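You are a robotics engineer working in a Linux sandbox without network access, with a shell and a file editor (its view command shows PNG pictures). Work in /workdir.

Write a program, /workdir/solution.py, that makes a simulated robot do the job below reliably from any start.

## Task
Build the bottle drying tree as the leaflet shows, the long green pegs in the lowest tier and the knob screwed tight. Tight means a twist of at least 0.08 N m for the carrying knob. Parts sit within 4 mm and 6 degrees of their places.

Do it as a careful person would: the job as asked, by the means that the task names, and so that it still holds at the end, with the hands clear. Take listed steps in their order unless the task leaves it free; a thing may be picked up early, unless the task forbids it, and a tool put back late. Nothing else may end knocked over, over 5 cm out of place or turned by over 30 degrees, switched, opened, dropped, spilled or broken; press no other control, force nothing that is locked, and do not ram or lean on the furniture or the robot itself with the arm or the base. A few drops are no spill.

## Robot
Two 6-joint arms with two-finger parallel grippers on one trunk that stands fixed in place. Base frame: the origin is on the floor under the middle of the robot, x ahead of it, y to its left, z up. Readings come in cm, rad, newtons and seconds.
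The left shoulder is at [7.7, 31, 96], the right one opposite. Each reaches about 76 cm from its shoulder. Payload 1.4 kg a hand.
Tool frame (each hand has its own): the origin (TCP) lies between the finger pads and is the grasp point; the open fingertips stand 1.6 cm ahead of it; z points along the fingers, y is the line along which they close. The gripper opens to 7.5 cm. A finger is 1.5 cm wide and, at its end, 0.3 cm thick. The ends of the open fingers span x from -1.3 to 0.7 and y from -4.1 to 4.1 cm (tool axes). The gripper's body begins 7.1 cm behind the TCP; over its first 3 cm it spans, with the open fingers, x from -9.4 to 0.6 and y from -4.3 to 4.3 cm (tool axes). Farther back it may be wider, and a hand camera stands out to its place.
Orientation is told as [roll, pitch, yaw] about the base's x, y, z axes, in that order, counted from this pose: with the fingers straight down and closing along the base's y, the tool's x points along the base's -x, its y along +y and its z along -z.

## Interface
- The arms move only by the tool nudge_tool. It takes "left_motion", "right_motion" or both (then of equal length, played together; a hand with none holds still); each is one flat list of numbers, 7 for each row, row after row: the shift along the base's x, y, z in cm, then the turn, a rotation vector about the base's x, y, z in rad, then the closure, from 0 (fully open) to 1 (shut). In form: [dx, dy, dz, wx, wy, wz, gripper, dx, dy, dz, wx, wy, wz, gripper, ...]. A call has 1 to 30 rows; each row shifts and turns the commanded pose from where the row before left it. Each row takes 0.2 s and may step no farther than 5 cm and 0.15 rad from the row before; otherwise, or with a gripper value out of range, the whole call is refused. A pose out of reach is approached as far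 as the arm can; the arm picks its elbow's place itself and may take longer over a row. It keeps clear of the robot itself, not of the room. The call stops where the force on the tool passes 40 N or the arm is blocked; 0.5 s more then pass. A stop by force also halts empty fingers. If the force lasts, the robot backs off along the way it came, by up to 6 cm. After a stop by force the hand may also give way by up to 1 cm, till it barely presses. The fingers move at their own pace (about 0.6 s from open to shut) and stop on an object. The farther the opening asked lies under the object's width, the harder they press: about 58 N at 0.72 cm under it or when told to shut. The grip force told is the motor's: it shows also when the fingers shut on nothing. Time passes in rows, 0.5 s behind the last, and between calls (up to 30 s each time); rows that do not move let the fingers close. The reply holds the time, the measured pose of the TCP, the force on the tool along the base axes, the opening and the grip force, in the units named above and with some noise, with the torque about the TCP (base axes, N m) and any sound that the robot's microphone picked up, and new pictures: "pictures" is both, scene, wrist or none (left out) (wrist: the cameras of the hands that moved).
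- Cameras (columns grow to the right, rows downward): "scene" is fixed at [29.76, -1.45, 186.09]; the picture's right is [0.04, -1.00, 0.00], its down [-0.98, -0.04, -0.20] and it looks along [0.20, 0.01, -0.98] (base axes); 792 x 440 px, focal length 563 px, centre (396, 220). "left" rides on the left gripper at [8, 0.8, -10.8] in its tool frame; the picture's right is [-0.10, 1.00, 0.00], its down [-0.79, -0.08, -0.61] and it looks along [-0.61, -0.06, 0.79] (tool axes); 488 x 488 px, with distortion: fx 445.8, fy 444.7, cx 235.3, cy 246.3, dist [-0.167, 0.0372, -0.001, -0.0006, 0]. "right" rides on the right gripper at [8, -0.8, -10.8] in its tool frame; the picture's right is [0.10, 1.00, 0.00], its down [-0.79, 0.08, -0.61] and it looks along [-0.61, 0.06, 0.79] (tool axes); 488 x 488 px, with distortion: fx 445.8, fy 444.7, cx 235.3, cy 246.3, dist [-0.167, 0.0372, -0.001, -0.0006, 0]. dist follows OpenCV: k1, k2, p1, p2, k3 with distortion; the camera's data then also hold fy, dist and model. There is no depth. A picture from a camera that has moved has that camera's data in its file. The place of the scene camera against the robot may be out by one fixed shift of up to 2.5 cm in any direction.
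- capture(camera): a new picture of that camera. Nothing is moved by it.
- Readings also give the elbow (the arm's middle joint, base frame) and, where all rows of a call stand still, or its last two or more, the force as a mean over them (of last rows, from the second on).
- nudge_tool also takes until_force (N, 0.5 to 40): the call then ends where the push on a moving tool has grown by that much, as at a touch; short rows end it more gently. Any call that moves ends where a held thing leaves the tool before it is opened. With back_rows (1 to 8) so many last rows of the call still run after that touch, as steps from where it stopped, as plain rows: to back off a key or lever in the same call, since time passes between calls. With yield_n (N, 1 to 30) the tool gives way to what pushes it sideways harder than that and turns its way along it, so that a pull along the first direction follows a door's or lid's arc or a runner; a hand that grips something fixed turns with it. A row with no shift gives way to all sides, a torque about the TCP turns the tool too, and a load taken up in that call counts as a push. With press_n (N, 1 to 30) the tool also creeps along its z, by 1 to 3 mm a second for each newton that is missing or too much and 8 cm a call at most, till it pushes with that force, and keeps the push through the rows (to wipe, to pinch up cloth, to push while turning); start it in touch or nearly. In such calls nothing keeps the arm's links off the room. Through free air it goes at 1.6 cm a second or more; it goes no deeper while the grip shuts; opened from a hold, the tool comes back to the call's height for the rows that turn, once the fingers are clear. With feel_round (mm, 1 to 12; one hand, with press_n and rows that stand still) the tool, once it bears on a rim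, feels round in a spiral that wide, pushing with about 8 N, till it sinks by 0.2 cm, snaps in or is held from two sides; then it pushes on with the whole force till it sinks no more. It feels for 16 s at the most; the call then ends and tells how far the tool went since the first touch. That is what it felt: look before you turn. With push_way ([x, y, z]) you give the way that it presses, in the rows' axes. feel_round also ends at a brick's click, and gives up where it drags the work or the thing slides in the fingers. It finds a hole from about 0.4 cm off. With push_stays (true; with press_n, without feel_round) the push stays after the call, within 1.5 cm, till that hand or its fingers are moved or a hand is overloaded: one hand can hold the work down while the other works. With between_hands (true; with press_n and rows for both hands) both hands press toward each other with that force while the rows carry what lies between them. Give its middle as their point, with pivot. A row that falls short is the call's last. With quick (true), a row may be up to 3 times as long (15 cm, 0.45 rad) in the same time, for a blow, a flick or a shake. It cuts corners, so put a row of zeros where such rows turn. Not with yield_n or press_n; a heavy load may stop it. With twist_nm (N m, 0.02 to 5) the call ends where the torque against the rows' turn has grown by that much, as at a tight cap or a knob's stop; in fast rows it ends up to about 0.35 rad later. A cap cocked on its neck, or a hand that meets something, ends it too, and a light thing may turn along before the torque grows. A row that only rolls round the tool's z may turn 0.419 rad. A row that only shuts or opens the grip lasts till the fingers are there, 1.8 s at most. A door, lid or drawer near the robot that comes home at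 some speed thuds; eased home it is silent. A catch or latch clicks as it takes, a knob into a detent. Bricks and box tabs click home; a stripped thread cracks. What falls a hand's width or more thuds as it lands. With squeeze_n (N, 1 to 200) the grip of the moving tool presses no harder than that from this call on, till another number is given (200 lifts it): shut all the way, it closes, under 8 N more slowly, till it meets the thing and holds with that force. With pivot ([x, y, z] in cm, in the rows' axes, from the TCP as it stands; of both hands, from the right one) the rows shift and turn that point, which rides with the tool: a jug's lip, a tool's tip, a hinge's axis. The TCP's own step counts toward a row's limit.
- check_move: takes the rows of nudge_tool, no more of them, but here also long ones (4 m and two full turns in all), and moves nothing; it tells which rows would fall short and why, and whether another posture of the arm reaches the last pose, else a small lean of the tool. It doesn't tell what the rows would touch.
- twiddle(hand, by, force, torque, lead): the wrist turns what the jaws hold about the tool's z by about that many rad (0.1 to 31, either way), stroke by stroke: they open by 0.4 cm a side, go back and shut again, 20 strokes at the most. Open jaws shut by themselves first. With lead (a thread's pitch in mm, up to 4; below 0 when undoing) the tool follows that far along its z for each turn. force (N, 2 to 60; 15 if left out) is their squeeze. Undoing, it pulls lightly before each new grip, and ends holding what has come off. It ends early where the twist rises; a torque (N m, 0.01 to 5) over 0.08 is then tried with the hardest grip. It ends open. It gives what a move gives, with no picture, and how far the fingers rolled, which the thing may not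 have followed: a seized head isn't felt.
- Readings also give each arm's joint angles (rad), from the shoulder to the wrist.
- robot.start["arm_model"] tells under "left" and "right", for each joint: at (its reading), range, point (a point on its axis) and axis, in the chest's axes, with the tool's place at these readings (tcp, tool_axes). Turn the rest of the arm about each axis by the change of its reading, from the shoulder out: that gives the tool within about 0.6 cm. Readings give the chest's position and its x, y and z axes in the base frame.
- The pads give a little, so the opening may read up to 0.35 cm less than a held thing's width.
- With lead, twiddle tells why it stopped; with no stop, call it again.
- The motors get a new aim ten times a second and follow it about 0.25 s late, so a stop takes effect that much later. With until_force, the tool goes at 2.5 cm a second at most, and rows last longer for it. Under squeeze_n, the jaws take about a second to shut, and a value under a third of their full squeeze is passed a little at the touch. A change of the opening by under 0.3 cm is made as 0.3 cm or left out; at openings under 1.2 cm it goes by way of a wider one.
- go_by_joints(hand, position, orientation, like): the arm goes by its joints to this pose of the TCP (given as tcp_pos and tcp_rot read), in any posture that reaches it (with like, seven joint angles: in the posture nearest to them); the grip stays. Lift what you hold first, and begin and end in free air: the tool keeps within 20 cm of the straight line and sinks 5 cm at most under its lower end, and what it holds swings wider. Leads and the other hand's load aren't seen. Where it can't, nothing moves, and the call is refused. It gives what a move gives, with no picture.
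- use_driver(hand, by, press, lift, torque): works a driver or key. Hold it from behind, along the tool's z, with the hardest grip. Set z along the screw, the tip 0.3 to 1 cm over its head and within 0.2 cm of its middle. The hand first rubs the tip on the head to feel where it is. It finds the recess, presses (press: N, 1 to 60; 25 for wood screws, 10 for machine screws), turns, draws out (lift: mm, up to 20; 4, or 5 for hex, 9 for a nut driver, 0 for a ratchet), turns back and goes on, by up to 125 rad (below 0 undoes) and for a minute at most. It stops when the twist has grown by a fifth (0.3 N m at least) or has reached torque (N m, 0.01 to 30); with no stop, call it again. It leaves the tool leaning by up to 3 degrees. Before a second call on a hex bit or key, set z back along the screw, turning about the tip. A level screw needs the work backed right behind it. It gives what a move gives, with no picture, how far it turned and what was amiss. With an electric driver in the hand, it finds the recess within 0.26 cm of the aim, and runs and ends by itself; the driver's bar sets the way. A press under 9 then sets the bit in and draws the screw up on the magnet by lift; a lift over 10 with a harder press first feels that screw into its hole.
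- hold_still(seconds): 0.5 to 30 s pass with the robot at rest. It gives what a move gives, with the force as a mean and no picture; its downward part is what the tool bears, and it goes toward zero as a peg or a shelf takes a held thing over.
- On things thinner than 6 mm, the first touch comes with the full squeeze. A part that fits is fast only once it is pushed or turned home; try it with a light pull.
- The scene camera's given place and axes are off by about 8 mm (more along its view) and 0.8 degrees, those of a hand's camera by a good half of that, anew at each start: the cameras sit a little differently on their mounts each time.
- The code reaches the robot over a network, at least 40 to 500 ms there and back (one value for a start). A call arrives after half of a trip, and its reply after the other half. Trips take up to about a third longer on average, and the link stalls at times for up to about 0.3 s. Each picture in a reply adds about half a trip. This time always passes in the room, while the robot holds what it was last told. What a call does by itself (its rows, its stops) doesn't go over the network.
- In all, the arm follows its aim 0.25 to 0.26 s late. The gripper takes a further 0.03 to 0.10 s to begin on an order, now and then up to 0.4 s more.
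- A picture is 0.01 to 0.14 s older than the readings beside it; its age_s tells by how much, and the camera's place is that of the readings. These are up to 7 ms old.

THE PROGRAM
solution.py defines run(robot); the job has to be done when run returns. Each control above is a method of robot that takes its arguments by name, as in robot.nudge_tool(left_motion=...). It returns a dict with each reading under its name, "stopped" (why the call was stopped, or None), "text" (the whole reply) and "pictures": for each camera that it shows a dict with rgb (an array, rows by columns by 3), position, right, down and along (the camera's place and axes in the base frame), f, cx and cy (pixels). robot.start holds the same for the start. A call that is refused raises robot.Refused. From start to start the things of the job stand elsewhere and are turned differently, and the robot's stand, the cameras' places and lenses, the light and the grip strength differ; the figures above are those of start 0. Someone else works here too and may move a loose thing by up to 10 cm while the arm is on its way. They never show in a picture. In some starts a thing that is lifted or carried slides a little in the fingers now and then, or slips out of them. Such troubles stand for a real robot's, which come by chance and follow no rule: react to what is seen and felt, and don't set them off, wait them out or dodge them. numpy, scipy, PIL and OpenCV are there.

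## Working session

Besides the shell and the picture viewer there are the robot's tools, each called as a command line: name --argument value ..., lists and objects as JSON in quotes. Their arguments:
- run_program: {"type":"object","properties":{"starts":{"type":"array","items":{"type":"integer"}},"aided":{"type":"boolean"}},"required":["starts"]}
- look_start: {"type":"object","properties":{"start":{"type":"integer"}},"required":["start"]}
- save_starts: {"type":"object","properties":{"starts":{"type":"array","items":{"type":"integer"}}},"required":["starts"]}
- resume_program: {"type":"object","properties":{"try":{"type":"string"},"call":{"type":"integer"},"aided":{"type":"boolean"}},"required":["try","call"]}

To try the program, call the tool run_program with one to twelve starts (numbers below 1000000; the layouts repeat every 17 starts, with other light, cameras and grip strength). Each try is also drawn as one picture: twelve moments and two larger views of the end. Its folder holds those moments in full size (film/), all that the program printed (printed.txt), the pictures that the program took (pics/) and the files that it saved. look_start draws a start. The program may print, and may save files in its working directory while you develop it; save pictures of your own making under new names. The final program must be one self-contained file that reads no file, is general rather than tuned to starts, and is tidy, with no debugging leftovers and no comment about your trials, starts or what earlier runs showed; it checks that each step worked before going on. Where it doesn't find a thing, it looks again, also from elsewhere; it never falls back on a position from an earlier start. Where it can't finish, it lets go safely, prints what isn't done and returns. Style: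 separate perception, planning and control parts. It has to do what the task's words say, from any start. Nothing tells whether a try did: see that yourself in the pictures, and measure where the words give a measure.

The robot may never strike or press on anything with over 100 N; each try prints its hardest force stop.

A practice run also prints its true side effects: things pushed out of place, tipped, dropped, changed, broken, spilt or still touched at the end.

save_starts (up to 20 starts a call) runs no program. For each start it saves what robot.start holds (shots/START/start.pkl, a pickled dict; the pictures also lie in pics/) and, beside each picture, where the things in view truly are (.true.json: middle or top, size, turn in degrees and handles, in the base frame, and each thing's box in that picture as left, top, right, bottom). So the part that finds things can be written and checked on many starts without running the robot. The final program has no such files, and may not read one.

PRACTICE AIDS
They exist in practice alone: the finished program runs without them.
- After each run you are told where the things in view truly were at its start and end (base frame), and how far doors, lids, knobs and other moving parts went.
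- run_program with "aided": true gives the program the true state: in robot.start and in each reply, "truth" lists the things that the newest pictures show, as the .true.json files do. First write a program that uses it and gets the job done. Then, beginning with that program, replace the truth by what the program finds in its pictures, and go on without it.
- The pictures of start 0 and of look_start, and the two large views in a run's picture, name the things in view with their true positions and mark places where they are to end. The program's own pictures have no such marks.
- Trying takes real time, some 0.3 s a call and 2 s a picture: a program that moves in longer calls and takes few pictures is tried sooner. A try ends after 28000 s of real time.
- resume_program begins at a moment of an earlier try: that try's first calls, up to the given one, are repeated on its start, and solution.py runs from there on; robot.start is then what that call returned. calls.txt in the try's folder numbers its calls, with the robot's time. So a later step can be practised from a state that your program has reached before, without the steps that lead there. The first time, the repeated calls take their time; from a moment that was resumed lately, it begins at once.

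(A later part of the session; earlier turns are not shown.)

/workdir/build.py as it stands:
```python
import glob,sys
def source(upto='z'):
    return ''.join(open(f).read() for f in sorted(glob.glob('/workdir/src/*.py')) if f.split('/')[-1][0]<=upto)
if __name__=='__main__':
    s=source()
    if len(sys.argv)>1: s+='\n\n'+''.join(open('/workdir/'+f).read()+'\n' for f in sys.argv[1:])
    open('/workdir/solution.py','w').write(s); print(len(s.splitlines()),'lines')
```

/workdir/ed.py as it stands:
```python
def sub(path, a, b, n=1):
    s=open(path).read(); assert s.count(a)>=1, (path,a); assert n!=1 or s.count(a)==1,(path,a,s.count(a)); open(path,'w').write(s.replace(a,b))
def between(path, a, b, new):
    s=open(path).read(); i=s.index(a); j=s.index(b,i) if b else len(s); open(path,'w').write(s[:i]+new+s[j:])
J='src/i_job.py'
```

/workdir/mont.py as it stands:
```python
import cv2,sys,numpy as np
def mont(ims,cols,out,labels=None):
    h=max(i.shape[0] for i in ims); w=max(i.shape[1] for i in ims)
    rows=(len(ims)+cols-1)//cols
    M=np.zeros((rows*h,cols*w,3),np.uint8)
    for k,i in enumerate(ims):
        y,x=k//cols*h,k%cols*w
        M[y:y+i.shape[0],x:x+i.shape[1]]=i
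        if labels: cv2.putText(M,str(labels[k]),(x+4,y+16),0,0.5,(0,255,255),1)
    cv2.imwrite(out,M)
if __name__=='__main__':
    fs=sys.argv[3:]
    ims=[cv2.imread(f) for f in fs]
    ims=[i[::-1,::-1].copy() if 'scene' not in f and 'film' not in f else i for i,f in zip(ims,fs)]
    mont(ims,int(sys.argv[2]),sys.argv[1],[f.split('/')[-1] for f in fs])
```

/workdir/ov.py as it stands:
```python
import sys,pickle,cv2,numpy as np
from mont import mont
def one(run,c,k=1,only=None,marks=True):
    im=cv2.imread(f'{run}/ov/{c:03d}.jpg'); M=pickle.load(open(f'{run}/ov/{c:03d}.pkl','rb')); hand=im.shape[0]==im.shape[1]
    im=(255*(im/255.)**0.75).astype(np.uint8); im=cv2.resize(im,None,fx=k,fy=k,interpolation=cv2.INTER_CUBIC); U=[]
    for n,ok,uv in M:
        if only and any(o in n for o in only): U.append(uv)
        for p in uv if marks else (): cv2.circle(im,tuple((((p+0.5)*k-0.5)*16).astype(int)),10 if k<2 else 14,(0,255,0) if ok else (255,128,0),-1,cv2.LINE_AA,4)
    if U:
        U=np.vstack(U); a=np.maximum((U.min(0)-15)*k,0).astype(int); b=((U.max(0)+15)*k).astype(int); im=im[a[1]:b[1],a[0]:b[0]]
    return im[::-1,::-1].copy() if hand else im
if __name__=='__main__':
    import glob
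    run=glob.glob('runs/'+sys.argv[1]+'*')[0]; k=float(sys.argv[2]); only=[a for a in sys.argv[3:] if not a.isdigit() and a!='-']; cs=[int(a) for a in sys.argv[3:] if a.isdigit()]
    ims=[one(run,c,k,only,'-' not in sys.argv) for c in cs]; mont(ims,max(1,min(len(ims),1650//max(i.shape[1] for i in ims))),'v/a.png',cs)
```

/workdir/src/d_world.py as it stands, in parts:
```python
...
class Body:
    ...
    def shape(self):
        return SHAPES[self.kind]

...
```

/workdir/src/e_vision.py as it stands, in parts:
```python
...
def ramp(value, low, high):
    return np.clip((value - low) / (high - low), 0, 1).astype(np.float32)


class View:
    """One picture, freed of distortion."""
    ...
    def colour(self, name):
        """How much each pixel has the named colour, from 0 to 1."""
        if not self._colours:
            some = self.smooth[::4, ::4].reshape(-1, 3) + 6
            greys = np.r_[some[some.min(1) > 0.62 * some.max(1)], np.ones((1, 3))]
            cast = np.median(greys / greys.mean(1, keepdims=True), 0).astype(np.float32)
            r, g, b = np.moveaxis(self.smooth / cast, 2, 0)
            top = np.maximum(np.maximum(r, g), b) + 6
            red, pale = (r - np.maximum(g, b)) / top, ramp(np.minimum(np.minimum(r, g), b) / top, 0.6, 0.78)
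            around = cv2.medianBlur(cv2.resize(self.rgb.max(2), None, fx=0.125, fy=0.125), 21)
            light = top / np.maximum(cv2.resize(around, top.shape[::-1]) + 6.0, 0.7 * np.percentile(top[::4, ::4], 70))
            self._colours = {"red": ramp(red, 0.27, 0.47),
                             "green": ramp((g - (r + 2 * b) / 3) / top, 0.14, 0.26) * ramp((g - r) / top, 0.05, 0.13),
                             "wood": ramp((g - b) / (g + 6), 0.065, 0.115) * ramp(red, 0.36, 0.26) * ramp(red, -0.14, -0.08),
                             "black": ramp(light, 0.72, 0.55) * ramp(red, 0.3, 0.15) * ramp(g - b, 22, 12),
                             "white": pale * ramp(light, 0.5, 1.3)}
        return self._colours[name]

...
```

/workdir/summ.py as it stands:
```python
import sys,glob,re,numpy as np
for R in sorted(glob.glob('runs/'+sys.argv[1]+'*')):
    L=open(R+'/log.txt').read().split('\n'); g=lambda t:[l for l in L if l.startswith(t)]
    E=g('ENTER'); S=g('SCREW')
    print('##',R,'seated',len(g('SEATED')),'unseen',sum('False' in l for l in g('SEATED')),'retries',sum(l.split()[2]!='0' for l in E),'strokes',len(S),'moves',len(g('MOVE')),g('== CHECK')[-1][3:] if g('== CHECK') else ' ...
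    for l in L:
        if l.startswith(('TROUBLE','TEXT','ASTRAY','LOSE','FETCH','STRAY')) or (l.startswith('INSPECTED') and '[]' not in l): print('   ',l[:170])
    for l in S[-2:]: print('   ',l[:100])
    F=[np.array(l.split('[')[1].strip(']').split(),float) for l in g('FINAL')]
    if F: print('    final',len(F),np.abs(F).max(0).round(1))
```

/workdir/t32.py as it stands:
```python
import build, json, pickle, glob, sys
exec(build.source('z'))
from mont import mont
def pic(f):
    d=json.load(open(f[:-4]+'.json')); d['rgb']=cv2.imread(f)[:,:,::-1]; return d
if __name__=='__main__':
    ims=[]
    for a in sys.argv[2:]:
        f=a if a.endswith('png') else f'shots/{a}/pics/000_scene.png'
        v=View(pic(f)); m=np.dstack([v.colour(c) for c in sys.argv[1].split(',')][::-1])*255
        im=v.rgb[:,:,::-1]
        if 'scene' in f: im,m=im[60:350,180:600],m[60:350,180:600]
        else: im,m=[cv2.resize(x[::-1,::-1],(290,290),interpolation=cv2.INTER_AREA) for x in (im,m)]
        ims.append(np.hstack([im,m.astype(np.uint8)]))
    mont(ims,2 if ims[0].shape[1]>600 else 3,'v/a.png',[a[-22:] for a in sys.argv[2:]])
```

View /workdir/v/a.png

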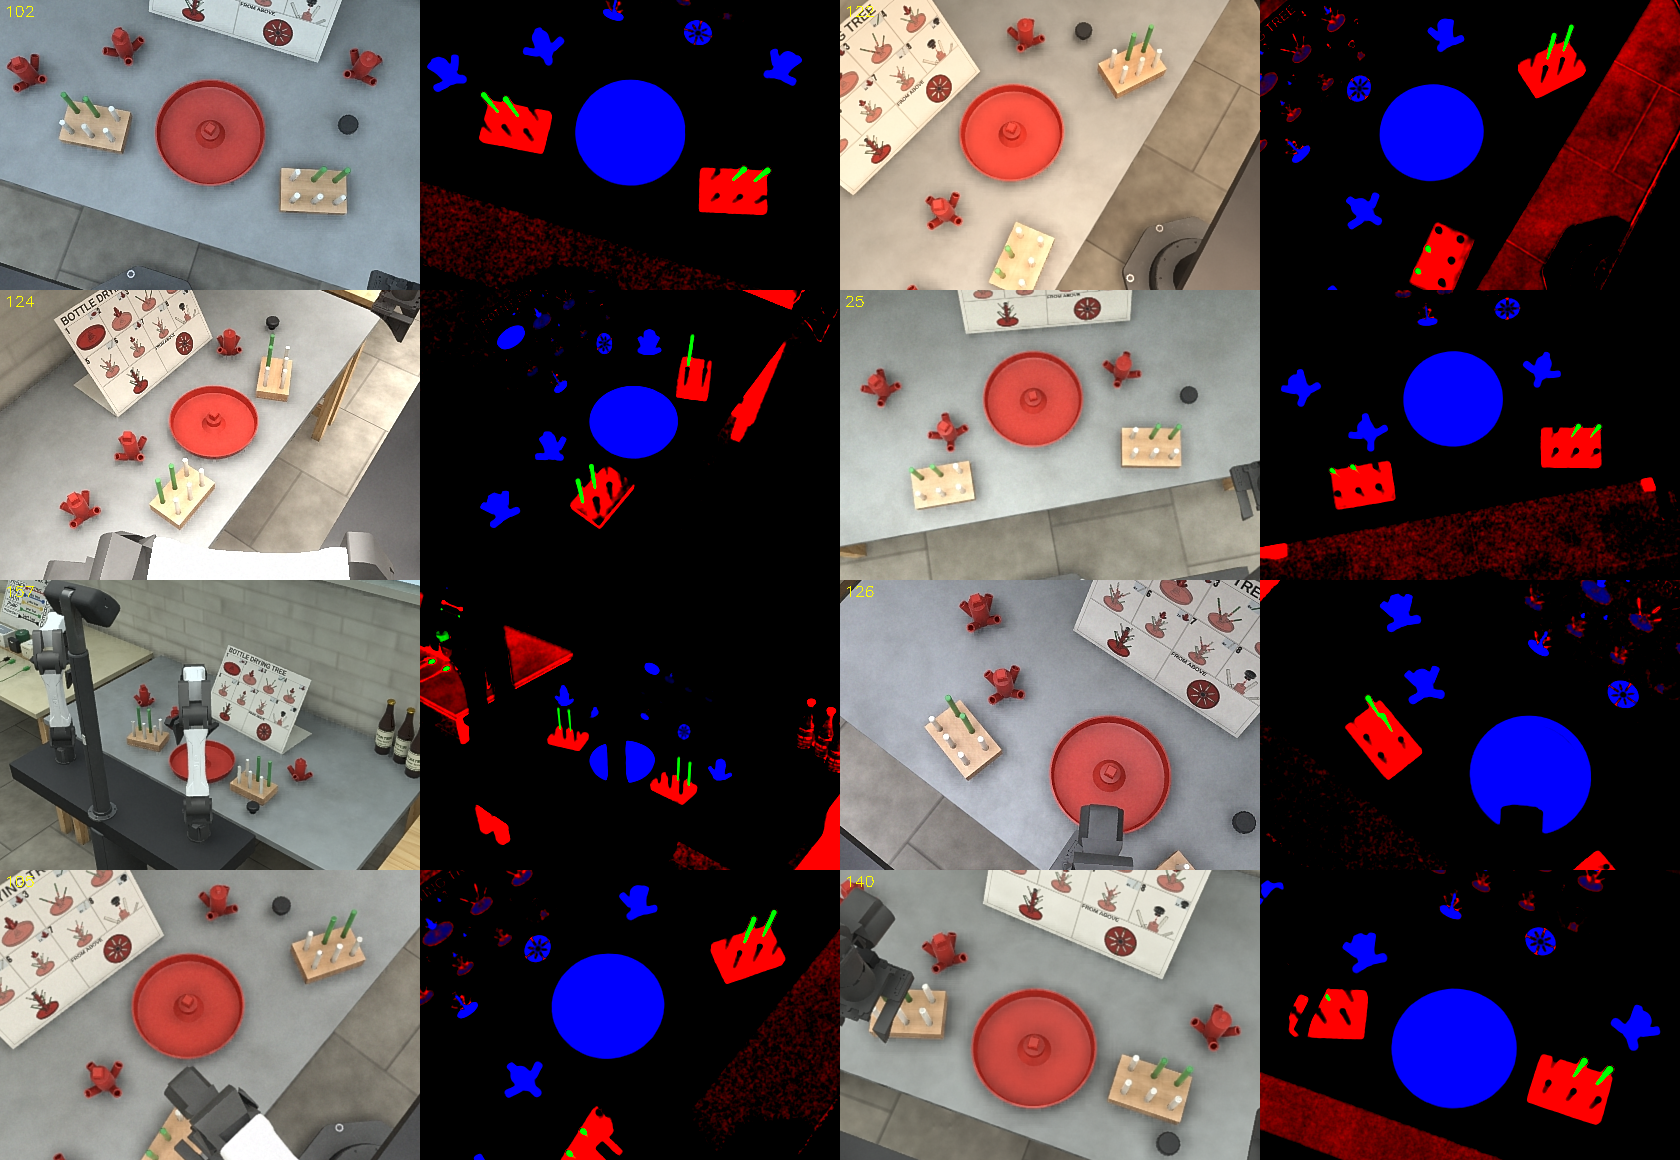

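```bash
cd /workdir && python3 t32.py wood,green,black runs/018_start25/pics/0{13,16,19,21,24,29}_*t.png && python3 - <<'E'
import cv2
a=cv2.imread('v/a.png'); b=cv2.imread('shots/152/pics/000_scene.png')[100:390,200:780]
import numpy as np
from t32 import *
v=View(pic('shots/152/pics/000_scene.png')); m=(v.colour('black')[100:390,200:780]*255).astype(np.uint8)
row=np.zeros((290,a.shape[1],3),np.uint8); row[:,:580]=b; row[:,580:1160]=m[...,None]
cv2.imwrite('v/a.png',cv2.resize(np.vstack([a,row]),None,fx=0.75,fy=0.75,interpolation=cv2.INTER_AREA))
E
```

```text
(no output)
```

View /workdir/v/a.png

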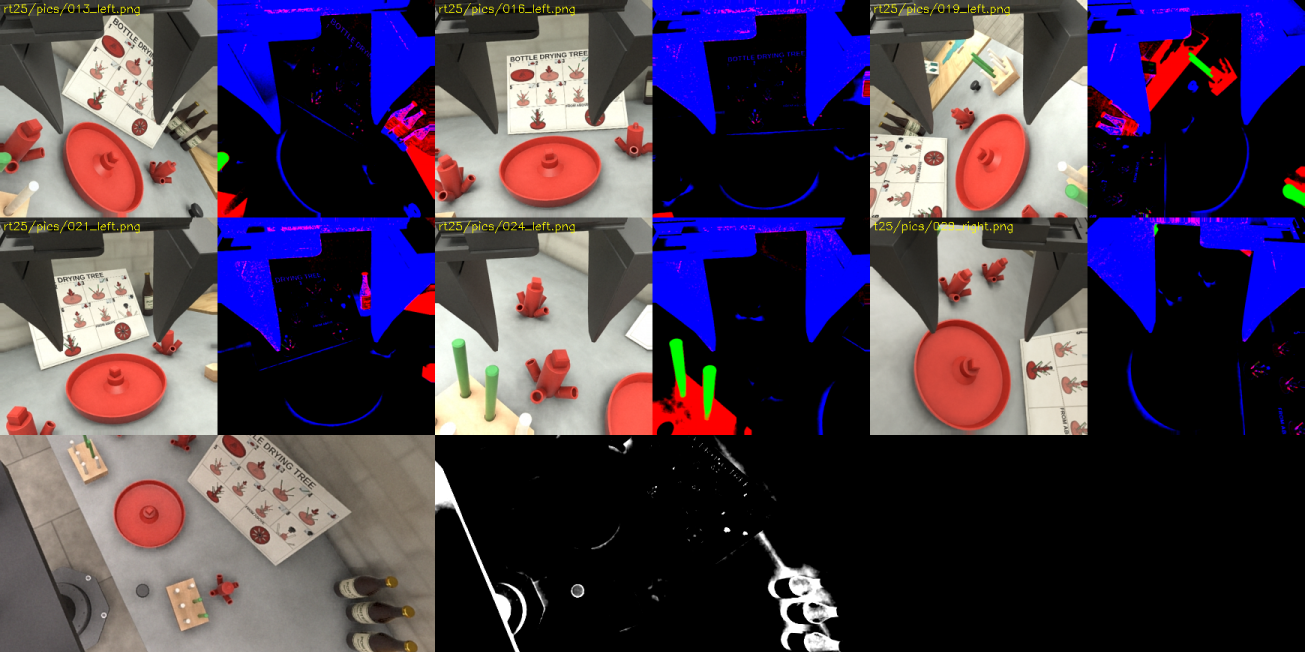

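```bash
cd /workdir && python3 - <<'E'
from ed import *
sub('src/e_vision.py','ramp(light, 0.72, 0.55)','ramp(light, 0.8, 0.62)')
E
python3 summ.py 018 | cut -c1-150 | grep -v "LOSE.*rack8\|not found: rack"; awk '/^BRING/{n++} n>=1' runs/018_start20/log.txt | grep -v ' ok  sh\|BAD sh0.[01]' | grep -n "TROUBLE" | head -2; grep -v ' ok  sh\|BAD sh0.[01]' runs/018_start20/log.txt | grep -B26 -A22 "^TROUBLE 223" | cut -c1-110
```

```text
## runs/018_start18 seated 16 unseen 0 retries 0 strokes 30 moves 6 CHECKPOINT 736 step t=1801.4 cpu=82
    SCREW 0.74 twist 0.27 followed 25.9 1 0
    SCREW 0.65 twist 0.27 followed 63.4 2 0
    final 16 [0.3 0.2 1.  1.6 1.  1.1]
## runs/018_start19 seated 16 unseen 0 retries 0 strokes 30 moves 6 CHECKPOINT 742 step t=1921.1 cpu=84
    TROUBLE 200 the tier is not seen where it was
    LOSE 202 tier17 [77.73 36.61 73.84]
    SCREW 0.99 twist 0.23 followed 12.8 1 0
    SCREW 0.44 twist 0.24 followed 71.1 2 0
    final 16 [0.4 0.5 1.3 1.4 1.4 1.3]
## runs/018_start20 seated 16 unseen 0 retries 7 strokes 30 moves 4 CHECKPOINT 790 step t=1786.8 cpu=92
    TROUBLE 223 the green doesn't go in
    SCREW 0.39 twist 0.24 followed 20.5 1 0
    SCREW 0.01 twist 0.26 followed 64.8 2 0
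    final 16 [0.4 0.4 1.  1.2 1.5 1.5]
## runs/018_start22 seated 16 unseen 0 retries 0 strokes 30 moves 6 CHECKPOINT 781 step t=2009.2 cpu=92
    TROUBLE 220 the tier has slid in the fingers
    TROUBLE 232 the tier is not seen where it was put down
    LOSE 234 tier15 [64.97 22.49 73.83]
    SCREW 0.52 twist 0.26 followed 23.1 1 0
    SCREW 0.45 twist 0.21 followed 60.7 2 0
    final 16 [0.3 0.2 1.  1.4 1.2 1.1]
## runs/018_start24 seated 16 unseen 0 retries 2 strokes 30 moves 6 CHECKPOINT 790 step t=2139.1 cpu=93
    TROUBLE 349 the white is not seen where it was
    FETCH top_tier15 right 1.823461058540981 1.9
    LOSE 396 knob18 [ 62.47 -31.14  73.91]
    TROUBLE 443 the white has missed its seat
    SCREW 0.66 twist 0.2 followed 9.9 1 0
    SCREW 0.5 twist 0.19 followed 64.3 2 0
    final 16 [0.3 0.4 1.5 1.5 1.2 1.2]
## runs/018_start25 seated 0 unseen 0 retries 0 strokes 0 moves 0 CHECKPOINT 129 trouble t=368.8 cpu=25
## runs/018_start26 seated 16 unseen 0 retries 0 strokes 30 moves 7 CHECKPOINT 786 step t=2050.5 cpu=93
    TROUBLE 144 the green has missed its seat
    LOSE 149 dish0 [50.27  1.01 73.9 ]
    SCREW 0.79 twist 0.27 followed 5.7 1 0
    SCREW 0.51 twist 0.22 followed 61.2 2 0
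    final 16 [0.2 0.3 1.  1.5 1.5 1.4]
## runs/018_start29 seated 16 unseen 0 retries 1 strokes 30 moves 4 CHECKPOINT 727 step t=1748.1 cpu=81
    SCREW 0.66 twist 0.24 followed -4.9 1 0
    SCREW 0.37 twist 0.3 followed -3.8 2 0
    final 16 [0.5 0.4 1.  1.3 1.3 1.9]
66:TROUBLE 223 the green doesn't go in
BRING green None
MOVE 59.99999999999999 [-1.25  0.29  0.  ] left 0.47943375715175196
REACH tier16 [ 0.42 -1.48 -0.25]
== CHECKPOINT 172 step t=417.9 cpu=21
BRING green (np.float64(0.35), 'green10', 'left', 25)
REACH green10 [-2.41  0.19 -0.44]
seen [-0.24  2.11 34.23]
rehearsed [ 1.01 -0.72  0.43]
rehearsed [-0.81  0.77 -0.84]
ENTER green10 0 [ 0.65  1.14 -1.95]
seen [-2.35 -0.42 18.39]
rehearsed [-0.37 -0.33 -1.24]
rehearsed [ 0.12 -0.03  0.04]
ENTER green10 1 [-1.32  0.21 -0.4 ]
seen [-1.16  1.57 20.51]
rehearsed [-0.87  0.17 -0.47]
rehearsed [ 0.15 -0.11 -0.7 ]
ENTER green10 2 [ 0.65 -0.37 -2.15]
seen [-1.12  0.65 20.33]
rehearsed [ 0.3  -0.26  0.98]
rehearsed [ 0.02  0.11 -0.05]
ENTER green10 3 [ 0.28 -0.61 -1.8 ]
seen [-1.08  1.23 18.64]
rehearsed [ 1.19  0.46 -0.31]
rehearsed [-1.14 -0.51 -0.79]
ENTER green10 4 [ 0.11 -0.86 -1.85]
TROUBLE 223 the green doesn't go in
== CHECKPOINT 223 trouble t=515.2 cpu=25
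seen [-1.25  4.82 30.16]
rehearsed [-0.86 -2.35 -1.16]
rehearsed [ 0.87  0.37 -0.61]
ENTER green10 0 [ 0.74 -0.04 -2.35]
seen [-0.57  4.5  18.98]
rehearsed [-0.31  0.46 -0.33]
rehearsed [-0.34 -0.29 -0.  ]
ENTER green10 1 [ 0.59 -0.7  -3.12]
BOTTOM [-0.1  -0.23 -1.12] 0.06417632891526669
SEATED green10 True [ 0.29  0.01 -0.61  0.12 -1.82  0.01]
== CHECKPOINT 254 step t=588.8 cpu=27
BRING tier (np.float64(0.17), 'tier17', 'left', 40)
REACH tier17 [ 0.74 -0.76 -0.62]
seen [-2.42 -1.01 19.14]
rehearsed [-2.6  -2.31 -2.92]
rehearsed [-0.04 -0.05 -0.74]
ENTER tier17 0 [-0.23 -0.04 -7.66]
BOTTOM [ 0.47 -0.12  0.43] 0.4803569073639279
SEATED tier17 True [ 0.02 -0.01  0.36 -0.22 -0.13  0.31]
== CHECKPOINT 282 step t=651.1 cpu=29
BRING white (np.float64(-0.05), 'white14', 'left', 15)
```

```bash
cd /workdir && grep -n "c2[012][0-9] " runs/018_start20/log.txt | grep "green10\|tier16" | cut -c1-120 | head -24; sed -n 205,223p runs/018_start20/calls.txt | cut -c1-150; python3 ov.py 018_start20 3 green10 $(grep "c2[01][0-9] green10" runs/018_start20/log.txt | awk '{print substr($1,2)}' | head -6)
```

```text
263:   c200 tier16       ok  sh0.77 q0.84 t1.00 s0.8 mm[ 0.  -0.1  0.2] deg[-0.3 -0.6  0.1]
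264:   c200 green10      ok  sh0.70 q0.95 t1.00 s0.2 mm[-0.4  0.4  1.6] deg[-0.2  0.4 -0.3]
266:   c201 tier16       BAD sh0.10 q0.74 t1.00 s0.9 mm[-0.3  0.1 -0.1] deg[ 0.1 -0.1  0.1]
267:   c201 green10      ok  sh0.73 q0.92 t1.00 s0.7 mm[-0.  -0.2 -0. ] deg[0.3 0.  0. ]
271:   c204 tier16       ok  sh0.75 q0.84 t1.00 s0.2 mm[-0.  -0.   0.2] deg[-0.  -0.1  0. ]
272:   c204 green10      ok  sh0.70 q0.97 t1.00 s0.9 mm[ 0.1 -0.4  0.2] deg[ 0.   0.1 -0.1]
276:   c208 tier16       ok  sh0.75 q0.85 t1.00 s1.1 mm[-0.   0.   0.3] deg[-0.3 -0.6  0.1]
277:   c208 green10      ok  sh0.67 q0.95 t1.00 s0.1 mm[-0.5  0.3  1.4] deg[-0.2  0.4 -0.2]
279:   c209 tier16       BAD sh0.15 q0.66 t1.00 s0.5 mm[-0.2  0.  -0. ] deg[ 0.1 -0.1  0.1]
280:   c209 green10      ok  sh0.72 q0.96 t1.00 s0.7 mm[-0.  -0.4  0. ] deg[0.3 0.  0. ]
284:   c212 tier16       ok  sh0.73 q0.84 t1.00 s0.5 mm[-0.1  0.1  0.2] deg[-0. -0.  0.]
285:   c212 green10      ok  sh0.67 q0.96 t1.00 s0.5 mm[ 0.  -0.1  0.2] deg[ 0.   0.1 -0.1]
289:   c216 tier16       ok  sh0.73 q0.84 t1.00 s0.5 mm[-0.   0.1  0.3] deg[-0.1 -0.1  0. ]
290:   c216 green10      ok  sh0.64 q0.96 t1.00 s0.1 mm[-0.8  0.2  1.1] deg[-0.1  0.2 -0.2]
292:   c217 tier16       ok  sh0.18 q0.63 t1.00 s0.5 mm[-0.2 -0.  -0.1] deg[ 0.1 -0.1  0. ]
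293:   c217 green10      ok  sh0.72 q0.95 t1.00 s0.8 mm[ 0.1 -0.4 -0.1] deg[0.2 0.  0.1]
297:   c220 tier16       ok  sh0.73 q0.85 t1.00 s0.2 mm[-0.1 -0.   0.1] deg[ 0.  0. -0.]
298:   c220 green10      ok  sh0.64 q0.96 t1.00 s0.8 mm[ 0.1 -0.3  0.1] deg[ 0.   0.1 -0.1]
205 482.5 s nudge_tool
206 485.6 s nudge_tool
207 487.6 s nudge_tool
208 487.7 s capture
209 488.1 s capture
210 489.9 s nudge_tool
211 493.1 s nudge_tool
212 493.2 s capture
213 496.5 s nudge_tool
214 499.5 s nudge_tool
215 501.5 s nudge_tool
216 501.7 s capture
217 502.0 s capture
218 503.6 s nudge_tool
219 506.8 s nudge_tool
220 506.9 s capture
221 510.2 s nudge_tool
222 513.2 s nudge_tool
223 515.2 s nudge_tool
```

View /workdir/v/a.png

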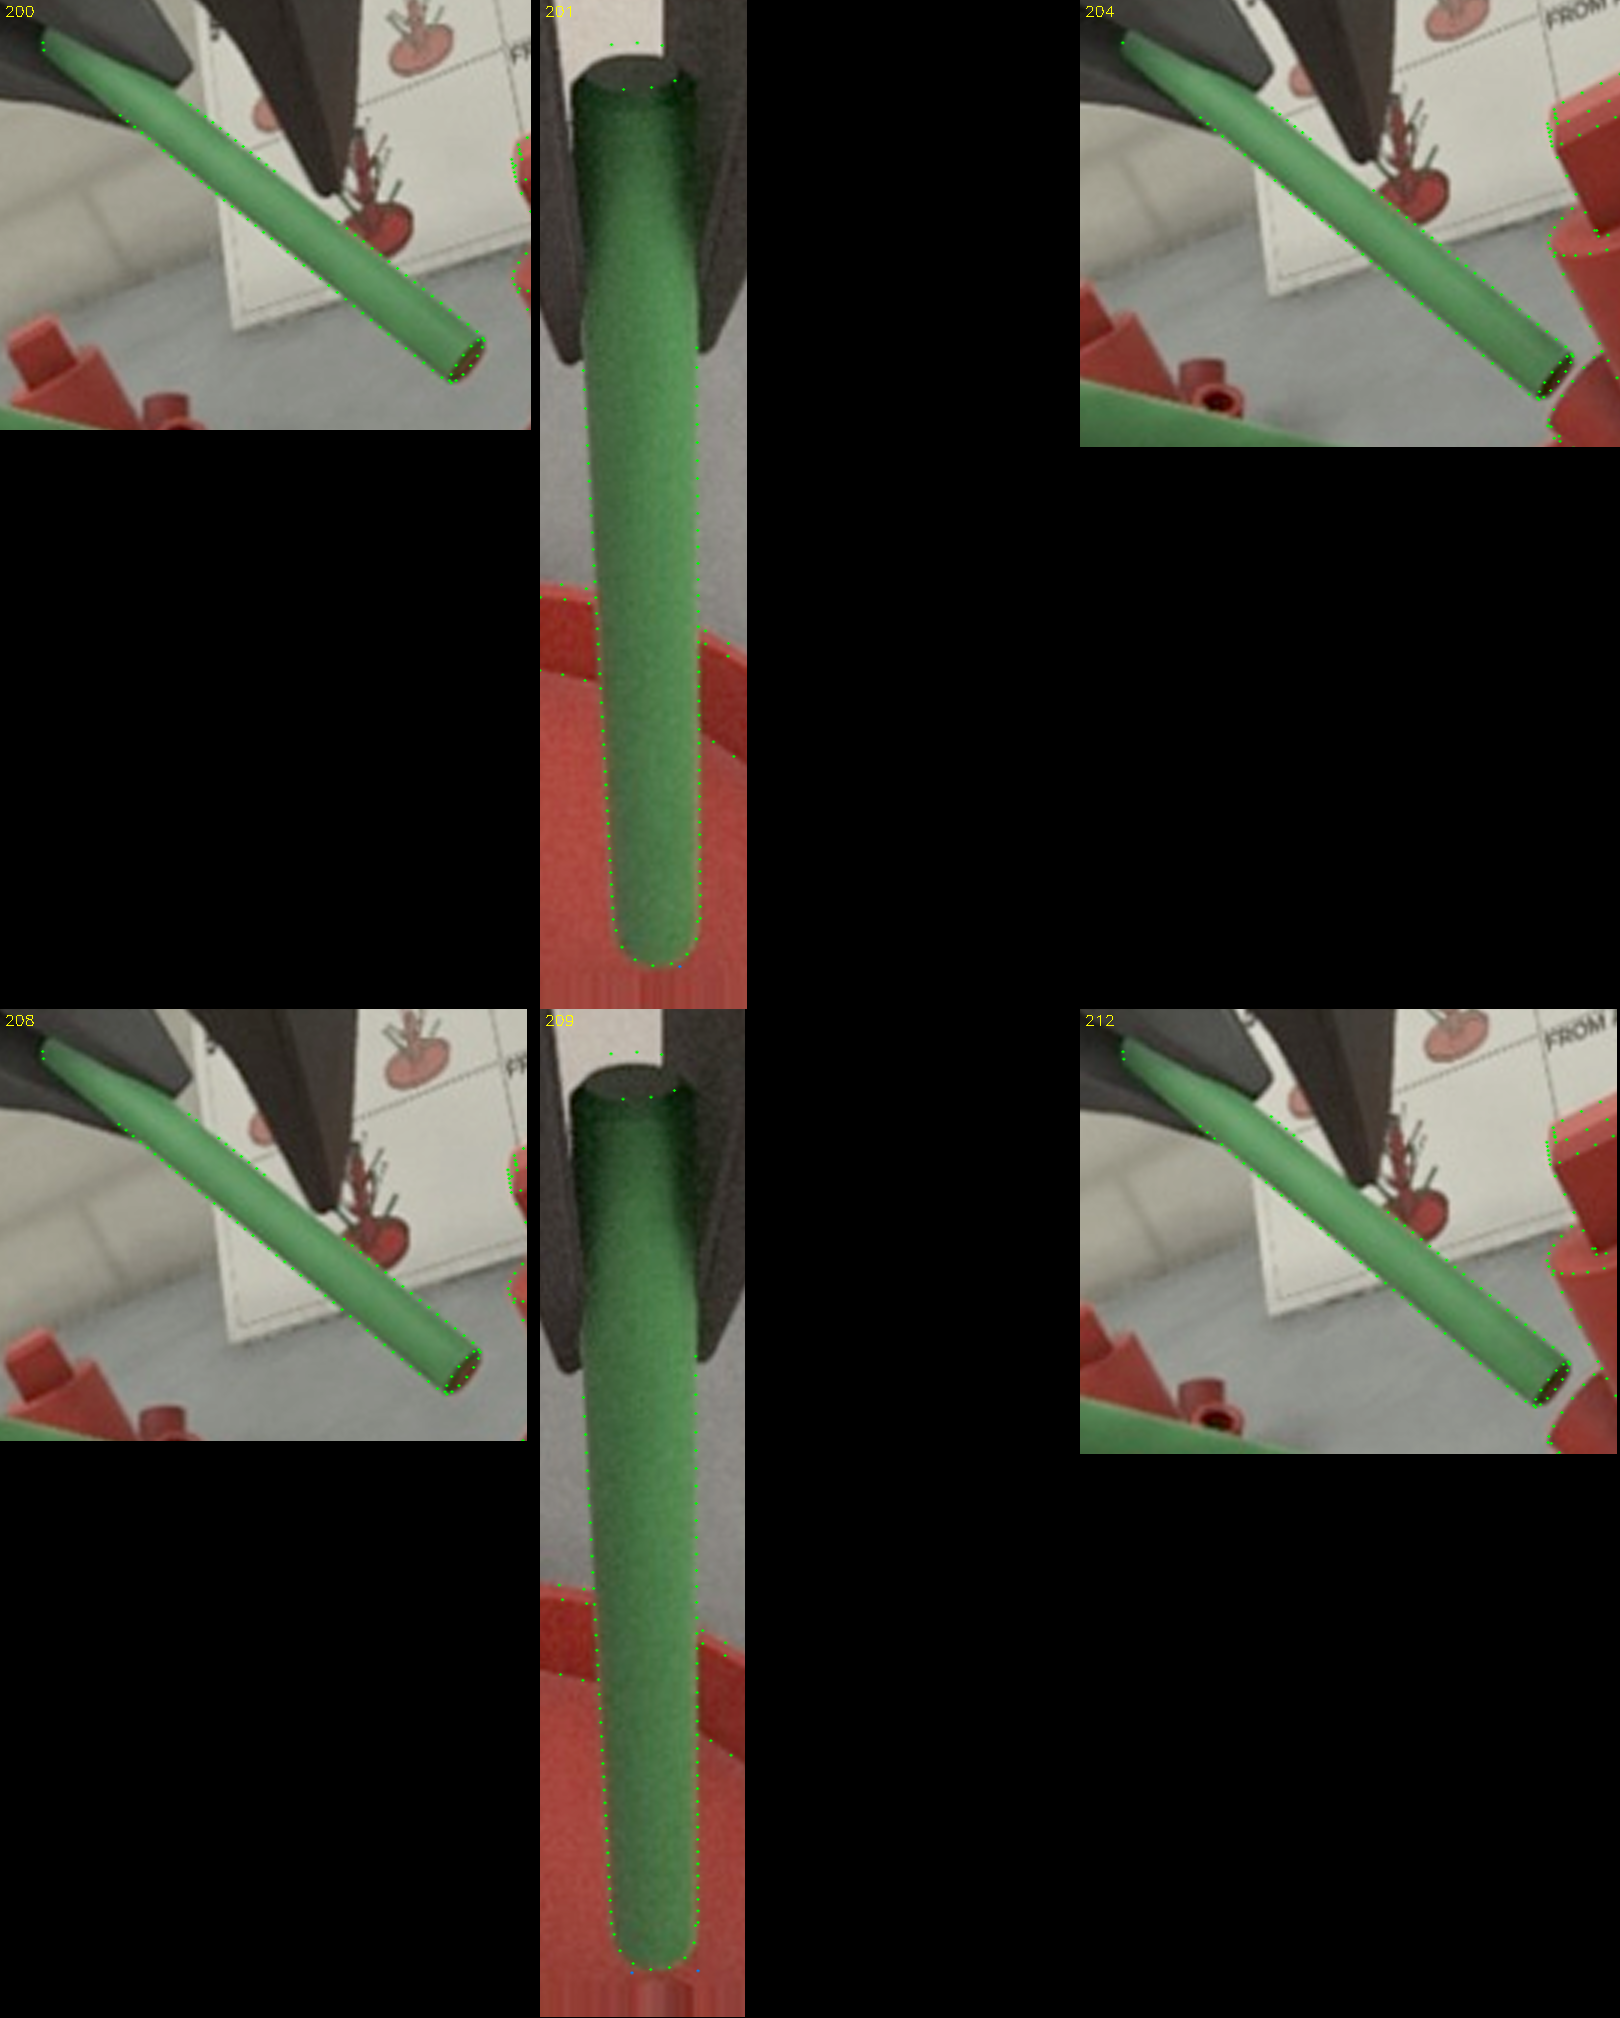

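```bash
cd /workdir && f(){ grep -v ' ok  sh\|BAD sh0.[01]' runs/018_start$1/log.txt | grep -B$3 -A$4 "^$2" | cut -c1-125; echo ----; }; f 24 "TROUBLE 443" 10 10; f 26 "TROUBLE 144" 11 12; f 22 "TROUBLE 220" 5 12; f 24 "TROUBLE 349" 5 4;  f 24 "LOSE 396" 3 3
```

```text
BRING white (np.float64(-0.0), 'white7', 'right', 10)
REACH white7 [-0.02 -1.55 -0.44]
seen [-3.18  2.08 29.32]
rehearsed [ 0.46 -0.8  -0.61]
rehearsed [ 0.95 -1.04  1.37]
ENTER white7 0 [ 3.32 -2.74 -2.51]
   c440 top_tier15   BAD sh0.94 q0.30 t0.75 s15.1 mm[11.6 -1.   0. ] deg[ 0.   0.4 -0. ]
BOTTOM [ 16.54 -10.23   9.76] 18.429664833993606
   c442 top_tier15   BAD sh0.93 q0.35 t0.47 s3.8 mm[-6.6  0.4 -2.7] deg[-0.2 -1.6  0.1]
BOTTOM [ 20.45 -11.86   6.6 ] 22.099098180728916
TROUBLE 443 the white has missed its seat
== CHECKPOINT 443 trouble t=1217.1 cpu=49
seen [ 0.59 -0.46 32.16]
rehearsed [-1.59  0.09  0.95]
rehearsed [ 0.44  1.46 -0.48]
ENTER white7 0 [-1.05  1.56 -7.19]
BOTTOM [0.54 0.18 1.2 ] 0.592027721973583
SEATED white7 True [ 0.01  0.05  0.17 -0.51 -1.45 -0.01]
== CHECKPOINT 465 step t=1282.8 cpu=51
BRING white (np.float64(0.02), 'white12', 'left', 10)
REACH white12 [-1.94  0.49  0.53]
----
REACH green4 [0.8  0.07 0.13]
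seen [-5.44 -2.4  30.88]
rehearsed [-1.4   2.21 -0.61]
rehearsed [ 2.14 -0.69  0.35]
ENTER green4 0 [ 1.72 -3.28 -2.94]
   c141 dish0        BAD sh0.42 q0.17 t0.99 s31.2 mm[-5.4 13.9  7.8] deg[-0. -0.  0.]
   c141 tier15       BAD sh0.91 q0.24 t0.94 s7.2 mm[-4.8  6.2 -1.2] deg[-0.4 -0.2  0.2]
BOTTOM [ 20.97 -10.4    8.24] 21.442730362923832
   c143 dish0        BAD sh0.42 q0.34 t1.00 s44.5 mm[-11.2  24.1   8.8] deg[-0.2 -0.  -0.1]
   c143 tier15       BAD sh0.93 q0.23 t0.92 s4.3 mm[-4.8  7.2 -0.3] deg[-0.6 -0.4  0.3]
BOTTOM [21.56 -9.7   5.41] 21.938270937979915
TROUBLE 144 the green has missed its seat
== CHECKPOINT 144 trouble t=399.6 cpu=20
   c149 dish0        BAD sh0.73 q0.79 t1.00 s54.0 mm[-23.4 -19.5   7.1] deg[-0.   0.1 -0. ]
LOSE 149 dish0 [50.27  1.01 73.9 ]
ADOPT 149 dish0 [53.2 -0.   0. ] -1
seen [-0.27  7.6  28.75]
rehearsed [ 2.24 -2.42  0.41]
rehearsed [-1.95  2.41 -0.72]
ENTER green4 0 [ 0.17  0.91 -5.84]
BOTTOM [-0.38  1.95  1.16] 2.1063498418326034
SEATED green4 True [ 0.28  0.08  0.03 -0.65 -1.57  0.01]
== CHECKPOINT 169 step t=473.4 cpu=23
MOVE 0.0 [-4.49 -0.24  0.  ] left 0.09994996099310258
----
seen [ 4.05  3.46 -0.44]
rehearsed [-0.58  0.37 -2.89]
rehearsed [-0.07  0.61 -4.51]
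ENTER tier15 0 [ 0.02 -4.88  0.09]
   c220 tier15       BAD sh0.76 q0.33 t0.69 s2.5 mm[-1.5  0.5  0.3] deg[ 0.3 -0.2 -0.1]
TROUBLE 220 the tier has slid in the fingers
== CHECKPOINT 220 trouble t=577.8 cpu=25
   c227 tier15       BAD sh0.76 q0.30 t0.78 s1.9 mm[-1.7 -0.4  3.5] deg[-1.5 -5.   0.8]
   c232 tier15       BAD sh0.45 q0.35 t1.00 s1.3 mm[-0.   1.2  7.7] deg[-0.1 -2.5  0.5]
TROUBLE 232 the tier is not seen where it was put down
== CHECKPOINT 232 trouble t=611.3 cpu=26
   c234 tier15       BAD sh1.00 q0.45 t0.73 s11.8 mm[-18.7  -6.1   2. ] deg[ 0.2  3.7 12.6]
LOSE 234 tier15 [64.97 22.49 73.83]
ADOPT 234 tier15 [66. 22.  0.] 30
BRING tier (np.float64(0.49), 'tier15', 'left', 55)
REACH tier15 [-0.93  0.35  1.16]
== CHECKPOINT 248 step t=647.1 cpu=27
BRING tier (np.float64(0.25), 'tier15', 'left', 45)
----
MOVE 90.0 [-0.28  0.08  0.  ] left 1.0422431827418344
REACH tier16 [-0.96 -0.01 -0.46]
== CHECKPOINT 345 step t=948.8 cpu=38
BRING white (np.float64(0.41), 'white12', 'left', 15)
   c349 white12      BAD sh0.73 q0.80 t0.25 s0.7 mm[ 0.2 -0.1  0.2] deg[-0.3  0.1  0.1]
TROUBLE 349 the white is not seen where it was
== CHECKPOINT 349 trouble t=956.8 cpu=39
INSPECTED 1 []
BRING white (np.float64(0.47), 'white10', 'left', 15)
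REACH white10 [ 0.82  0.75 -1.2 ]
----
REACH top_tier15 [1.34 1.44 1.59]
== CHECKPOINT 394 step t=1081.7 cpu=43
   c396 knob18       BAD sh1.00 q0.01 t0.00 s0.0 mm[-0.  0.  0.] deg[0. 0. 0.]
LOSE 396 knob18 [ 62.47 -31.14  73.91]
ADOPT 396 knob18 [ 58.4 -24.8   0. ] 0
BRING top tier (np.float64(0.12), 'top_tier15', 'right', 40)
REACH top_tier15 [ 3.22  0.05 -1.44]
----
```

```bash
cd /workdir && python3 - <<'E'
import glob,numpy as np,re
R=[]
for r in glob.glob('runs/01[5-8]*/log.txt'):
    L=[l for l in open(r) if l.startswith(('ENTER','BOTTOM','SEATED','TROUBLE'))]
    for a,b in zip(L,L[1:]):
        if a.startswith('ENTER'):
            v=np.array(a.split('[')[1].strip(']\n').split(),float); k=re.sub(r'\d','',a.split()[1])
            ok=b.startswith('BOTTOM') and float(b.split(']')[1] or 0)<8 if b.startswith('BOTTOM') and b.split(']')[1].strip() else b.startswith('BOTTOM')
            R.append((k,np.hypot(*v[:2]),v[2],'in' if ok else 'miss' if b.startswith('BOTTOM') else 'retry'))
for k in (('green','white'),('tier','top_tier'),('knob',)):
    S=[r for r in R if r[0] in k]; I=np.array([r[1:3] for r in S if r[3]=='in'])
    print(k,len(I),'lat',np.percentile(I[:,0],[50,90,99,100]).round(1),'depth',np.percentile(I[:,1],[0,10,50,90,97,100]).round(1))
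    print('   ',[(round(r[1],1),round(r[2],1),r[3]) for r in S if r[3]!='in' or r[2]>-4.5 and k!=('knob',)].__str__().replace('np.float64',''))
E
grep "c2[0-2][0-9] tier15" runs/018_start22/log.txt | cut -c1-110; python3 ov.py 018_start22 1.2 tier15 $(grep "c2[0-2][0-9] tier15" runs/018_start22/log.txt | awk '{print substr($1,2)}' | uniq | tail -8)
```

```text
('green', 'white') 117 lat [0.8 1.4 2.1 2.6] depth [-7.8 -6.5 -5.3 -4.2 -3.2 -2.6]
    [((1.4), (-4.2), 'in'), ((1.7), (-3.6), 'in'), ((2.8), (-2.4), 'retry'), ((1.2), (-3.1), 'in'), ((2.1), (-3.3), 'in'), ((0.1), (-4.4), 'in'), ((0.7), (-3.7), 'in'), ((0.4), (-4.2), 'in'), ((0.4), (-4.5), 'in'), ((3.7), (-2.4), 'retry'), ((1.3), (-4.2), 'in'), ((1.2), (-3.4), 'in'), ((1.9), (-4.1), 'in'), ((1.3), (-3.4), 'in'), ((2.4), (-1.1), 'retry'), ((1.4), (-1.3), 'retry'), ((1.8), (-3.4), 'in'), ((4.3), (-2.5), 'miss'), ((3.7), (-2.9), 'miss'), ((1.6), (-4.4), 'in'), ((1.9), (-3.2), 'in'), ((1.3), (-2.0), 'retry'), ((1.3), (-0.4), 'retry'), ((0.7), (-2.2), 'retry'), ((0.7), (-1.8), 'retry'), ((0.9), (-1.8), 'retry'), ((0.7), (-2.4), 'retry'), ((0.9), (-3.1), 'in'), ((2.0), (-2.3), 'retry'), ((1.9), (-2.3), 'retry'), ((1.3), (-2.6), 'in'), ((2.0), (-3.2), 'in')]
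('tier', 'top_tier') 30 lat [0.7 1.5 1.8 1.9] depth [-11.8  -7.7  -6.3  -3.3  -3.2  -3.1]
    [((0.3), (-4.0), 'in'), ((0.6), (-4.4), 'in'), ((3.6), (-0.6), 'retry'), ((0.6), (-3.2), 'in'), ((1.5), (-3.3), 'in'), ((4.9), (0.1), 'retry'), ((1.2), (-3.1), 'in'), ((1.8), (-3.8), 'in'), ((1.9), (-3.4), 'in'), ((1.3), (-3.6), 'in'), ((0.7), (-4.3), 'in')]
('knob',) 9 lat [0.6 1.  1.5 1.5] depth [-3.2 -3.  -2.8 -2.3 -2.3 -2.2]
    []
   c202 tier15       ok  sh0.83 q0.80 t0.97 s0.4 mm[ 0.7 -0.1 -0.1] deg[-0.   0.1  0. ]
   c209 tier15       BAD sh0.73 q0.26 t0.88 s24.7 mm[ 16.6 -15.   -1. ] deg[-0.2  1.3  7.6]
   c210 tier15       BAD sh0.77 q0.29 t0.81 s11.7 mm[-1.7 -9.2 -6.5] deg[ 1.  -6.   0.4]
   c211 tier15       ok  sh0.73 q0.50 t0.97 s16.7 mm[ 11.6 -31.4  -2. ] deg[-0.5 -2.5 -2.3]
   c212 tier15       BAD sh0.70 q0.37 t0.81 s5.0 mm[-2.8 -1.9 -1.9] deg[ 1.2  0.4 -0.5]
   c215 tier15       ok  sh0.94 q0.53 t0.98 s5.2 mm[-2.2 -2.1 -0.5] deg[-0.1 -0.8 -1.6]
   c219 tier15       ok  sh0.93 q0.46 t0.99 s0.9 mm[-0.3 -1.1  0.4] deg[-0.3  0.8 -1.5]
   c220 tier15       BAD sh0.76 q0.33 t0.69 s2.5 mm[-1.5  0.5  0.3] deg[ 0.3 -0.2 -0.1]
   c227 tier15       BAD sh0.76 q0.30 t0.78 s1.9 mm[-1.7 -0.4  3.5] deg[-1.5 -5.   0.8]
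```

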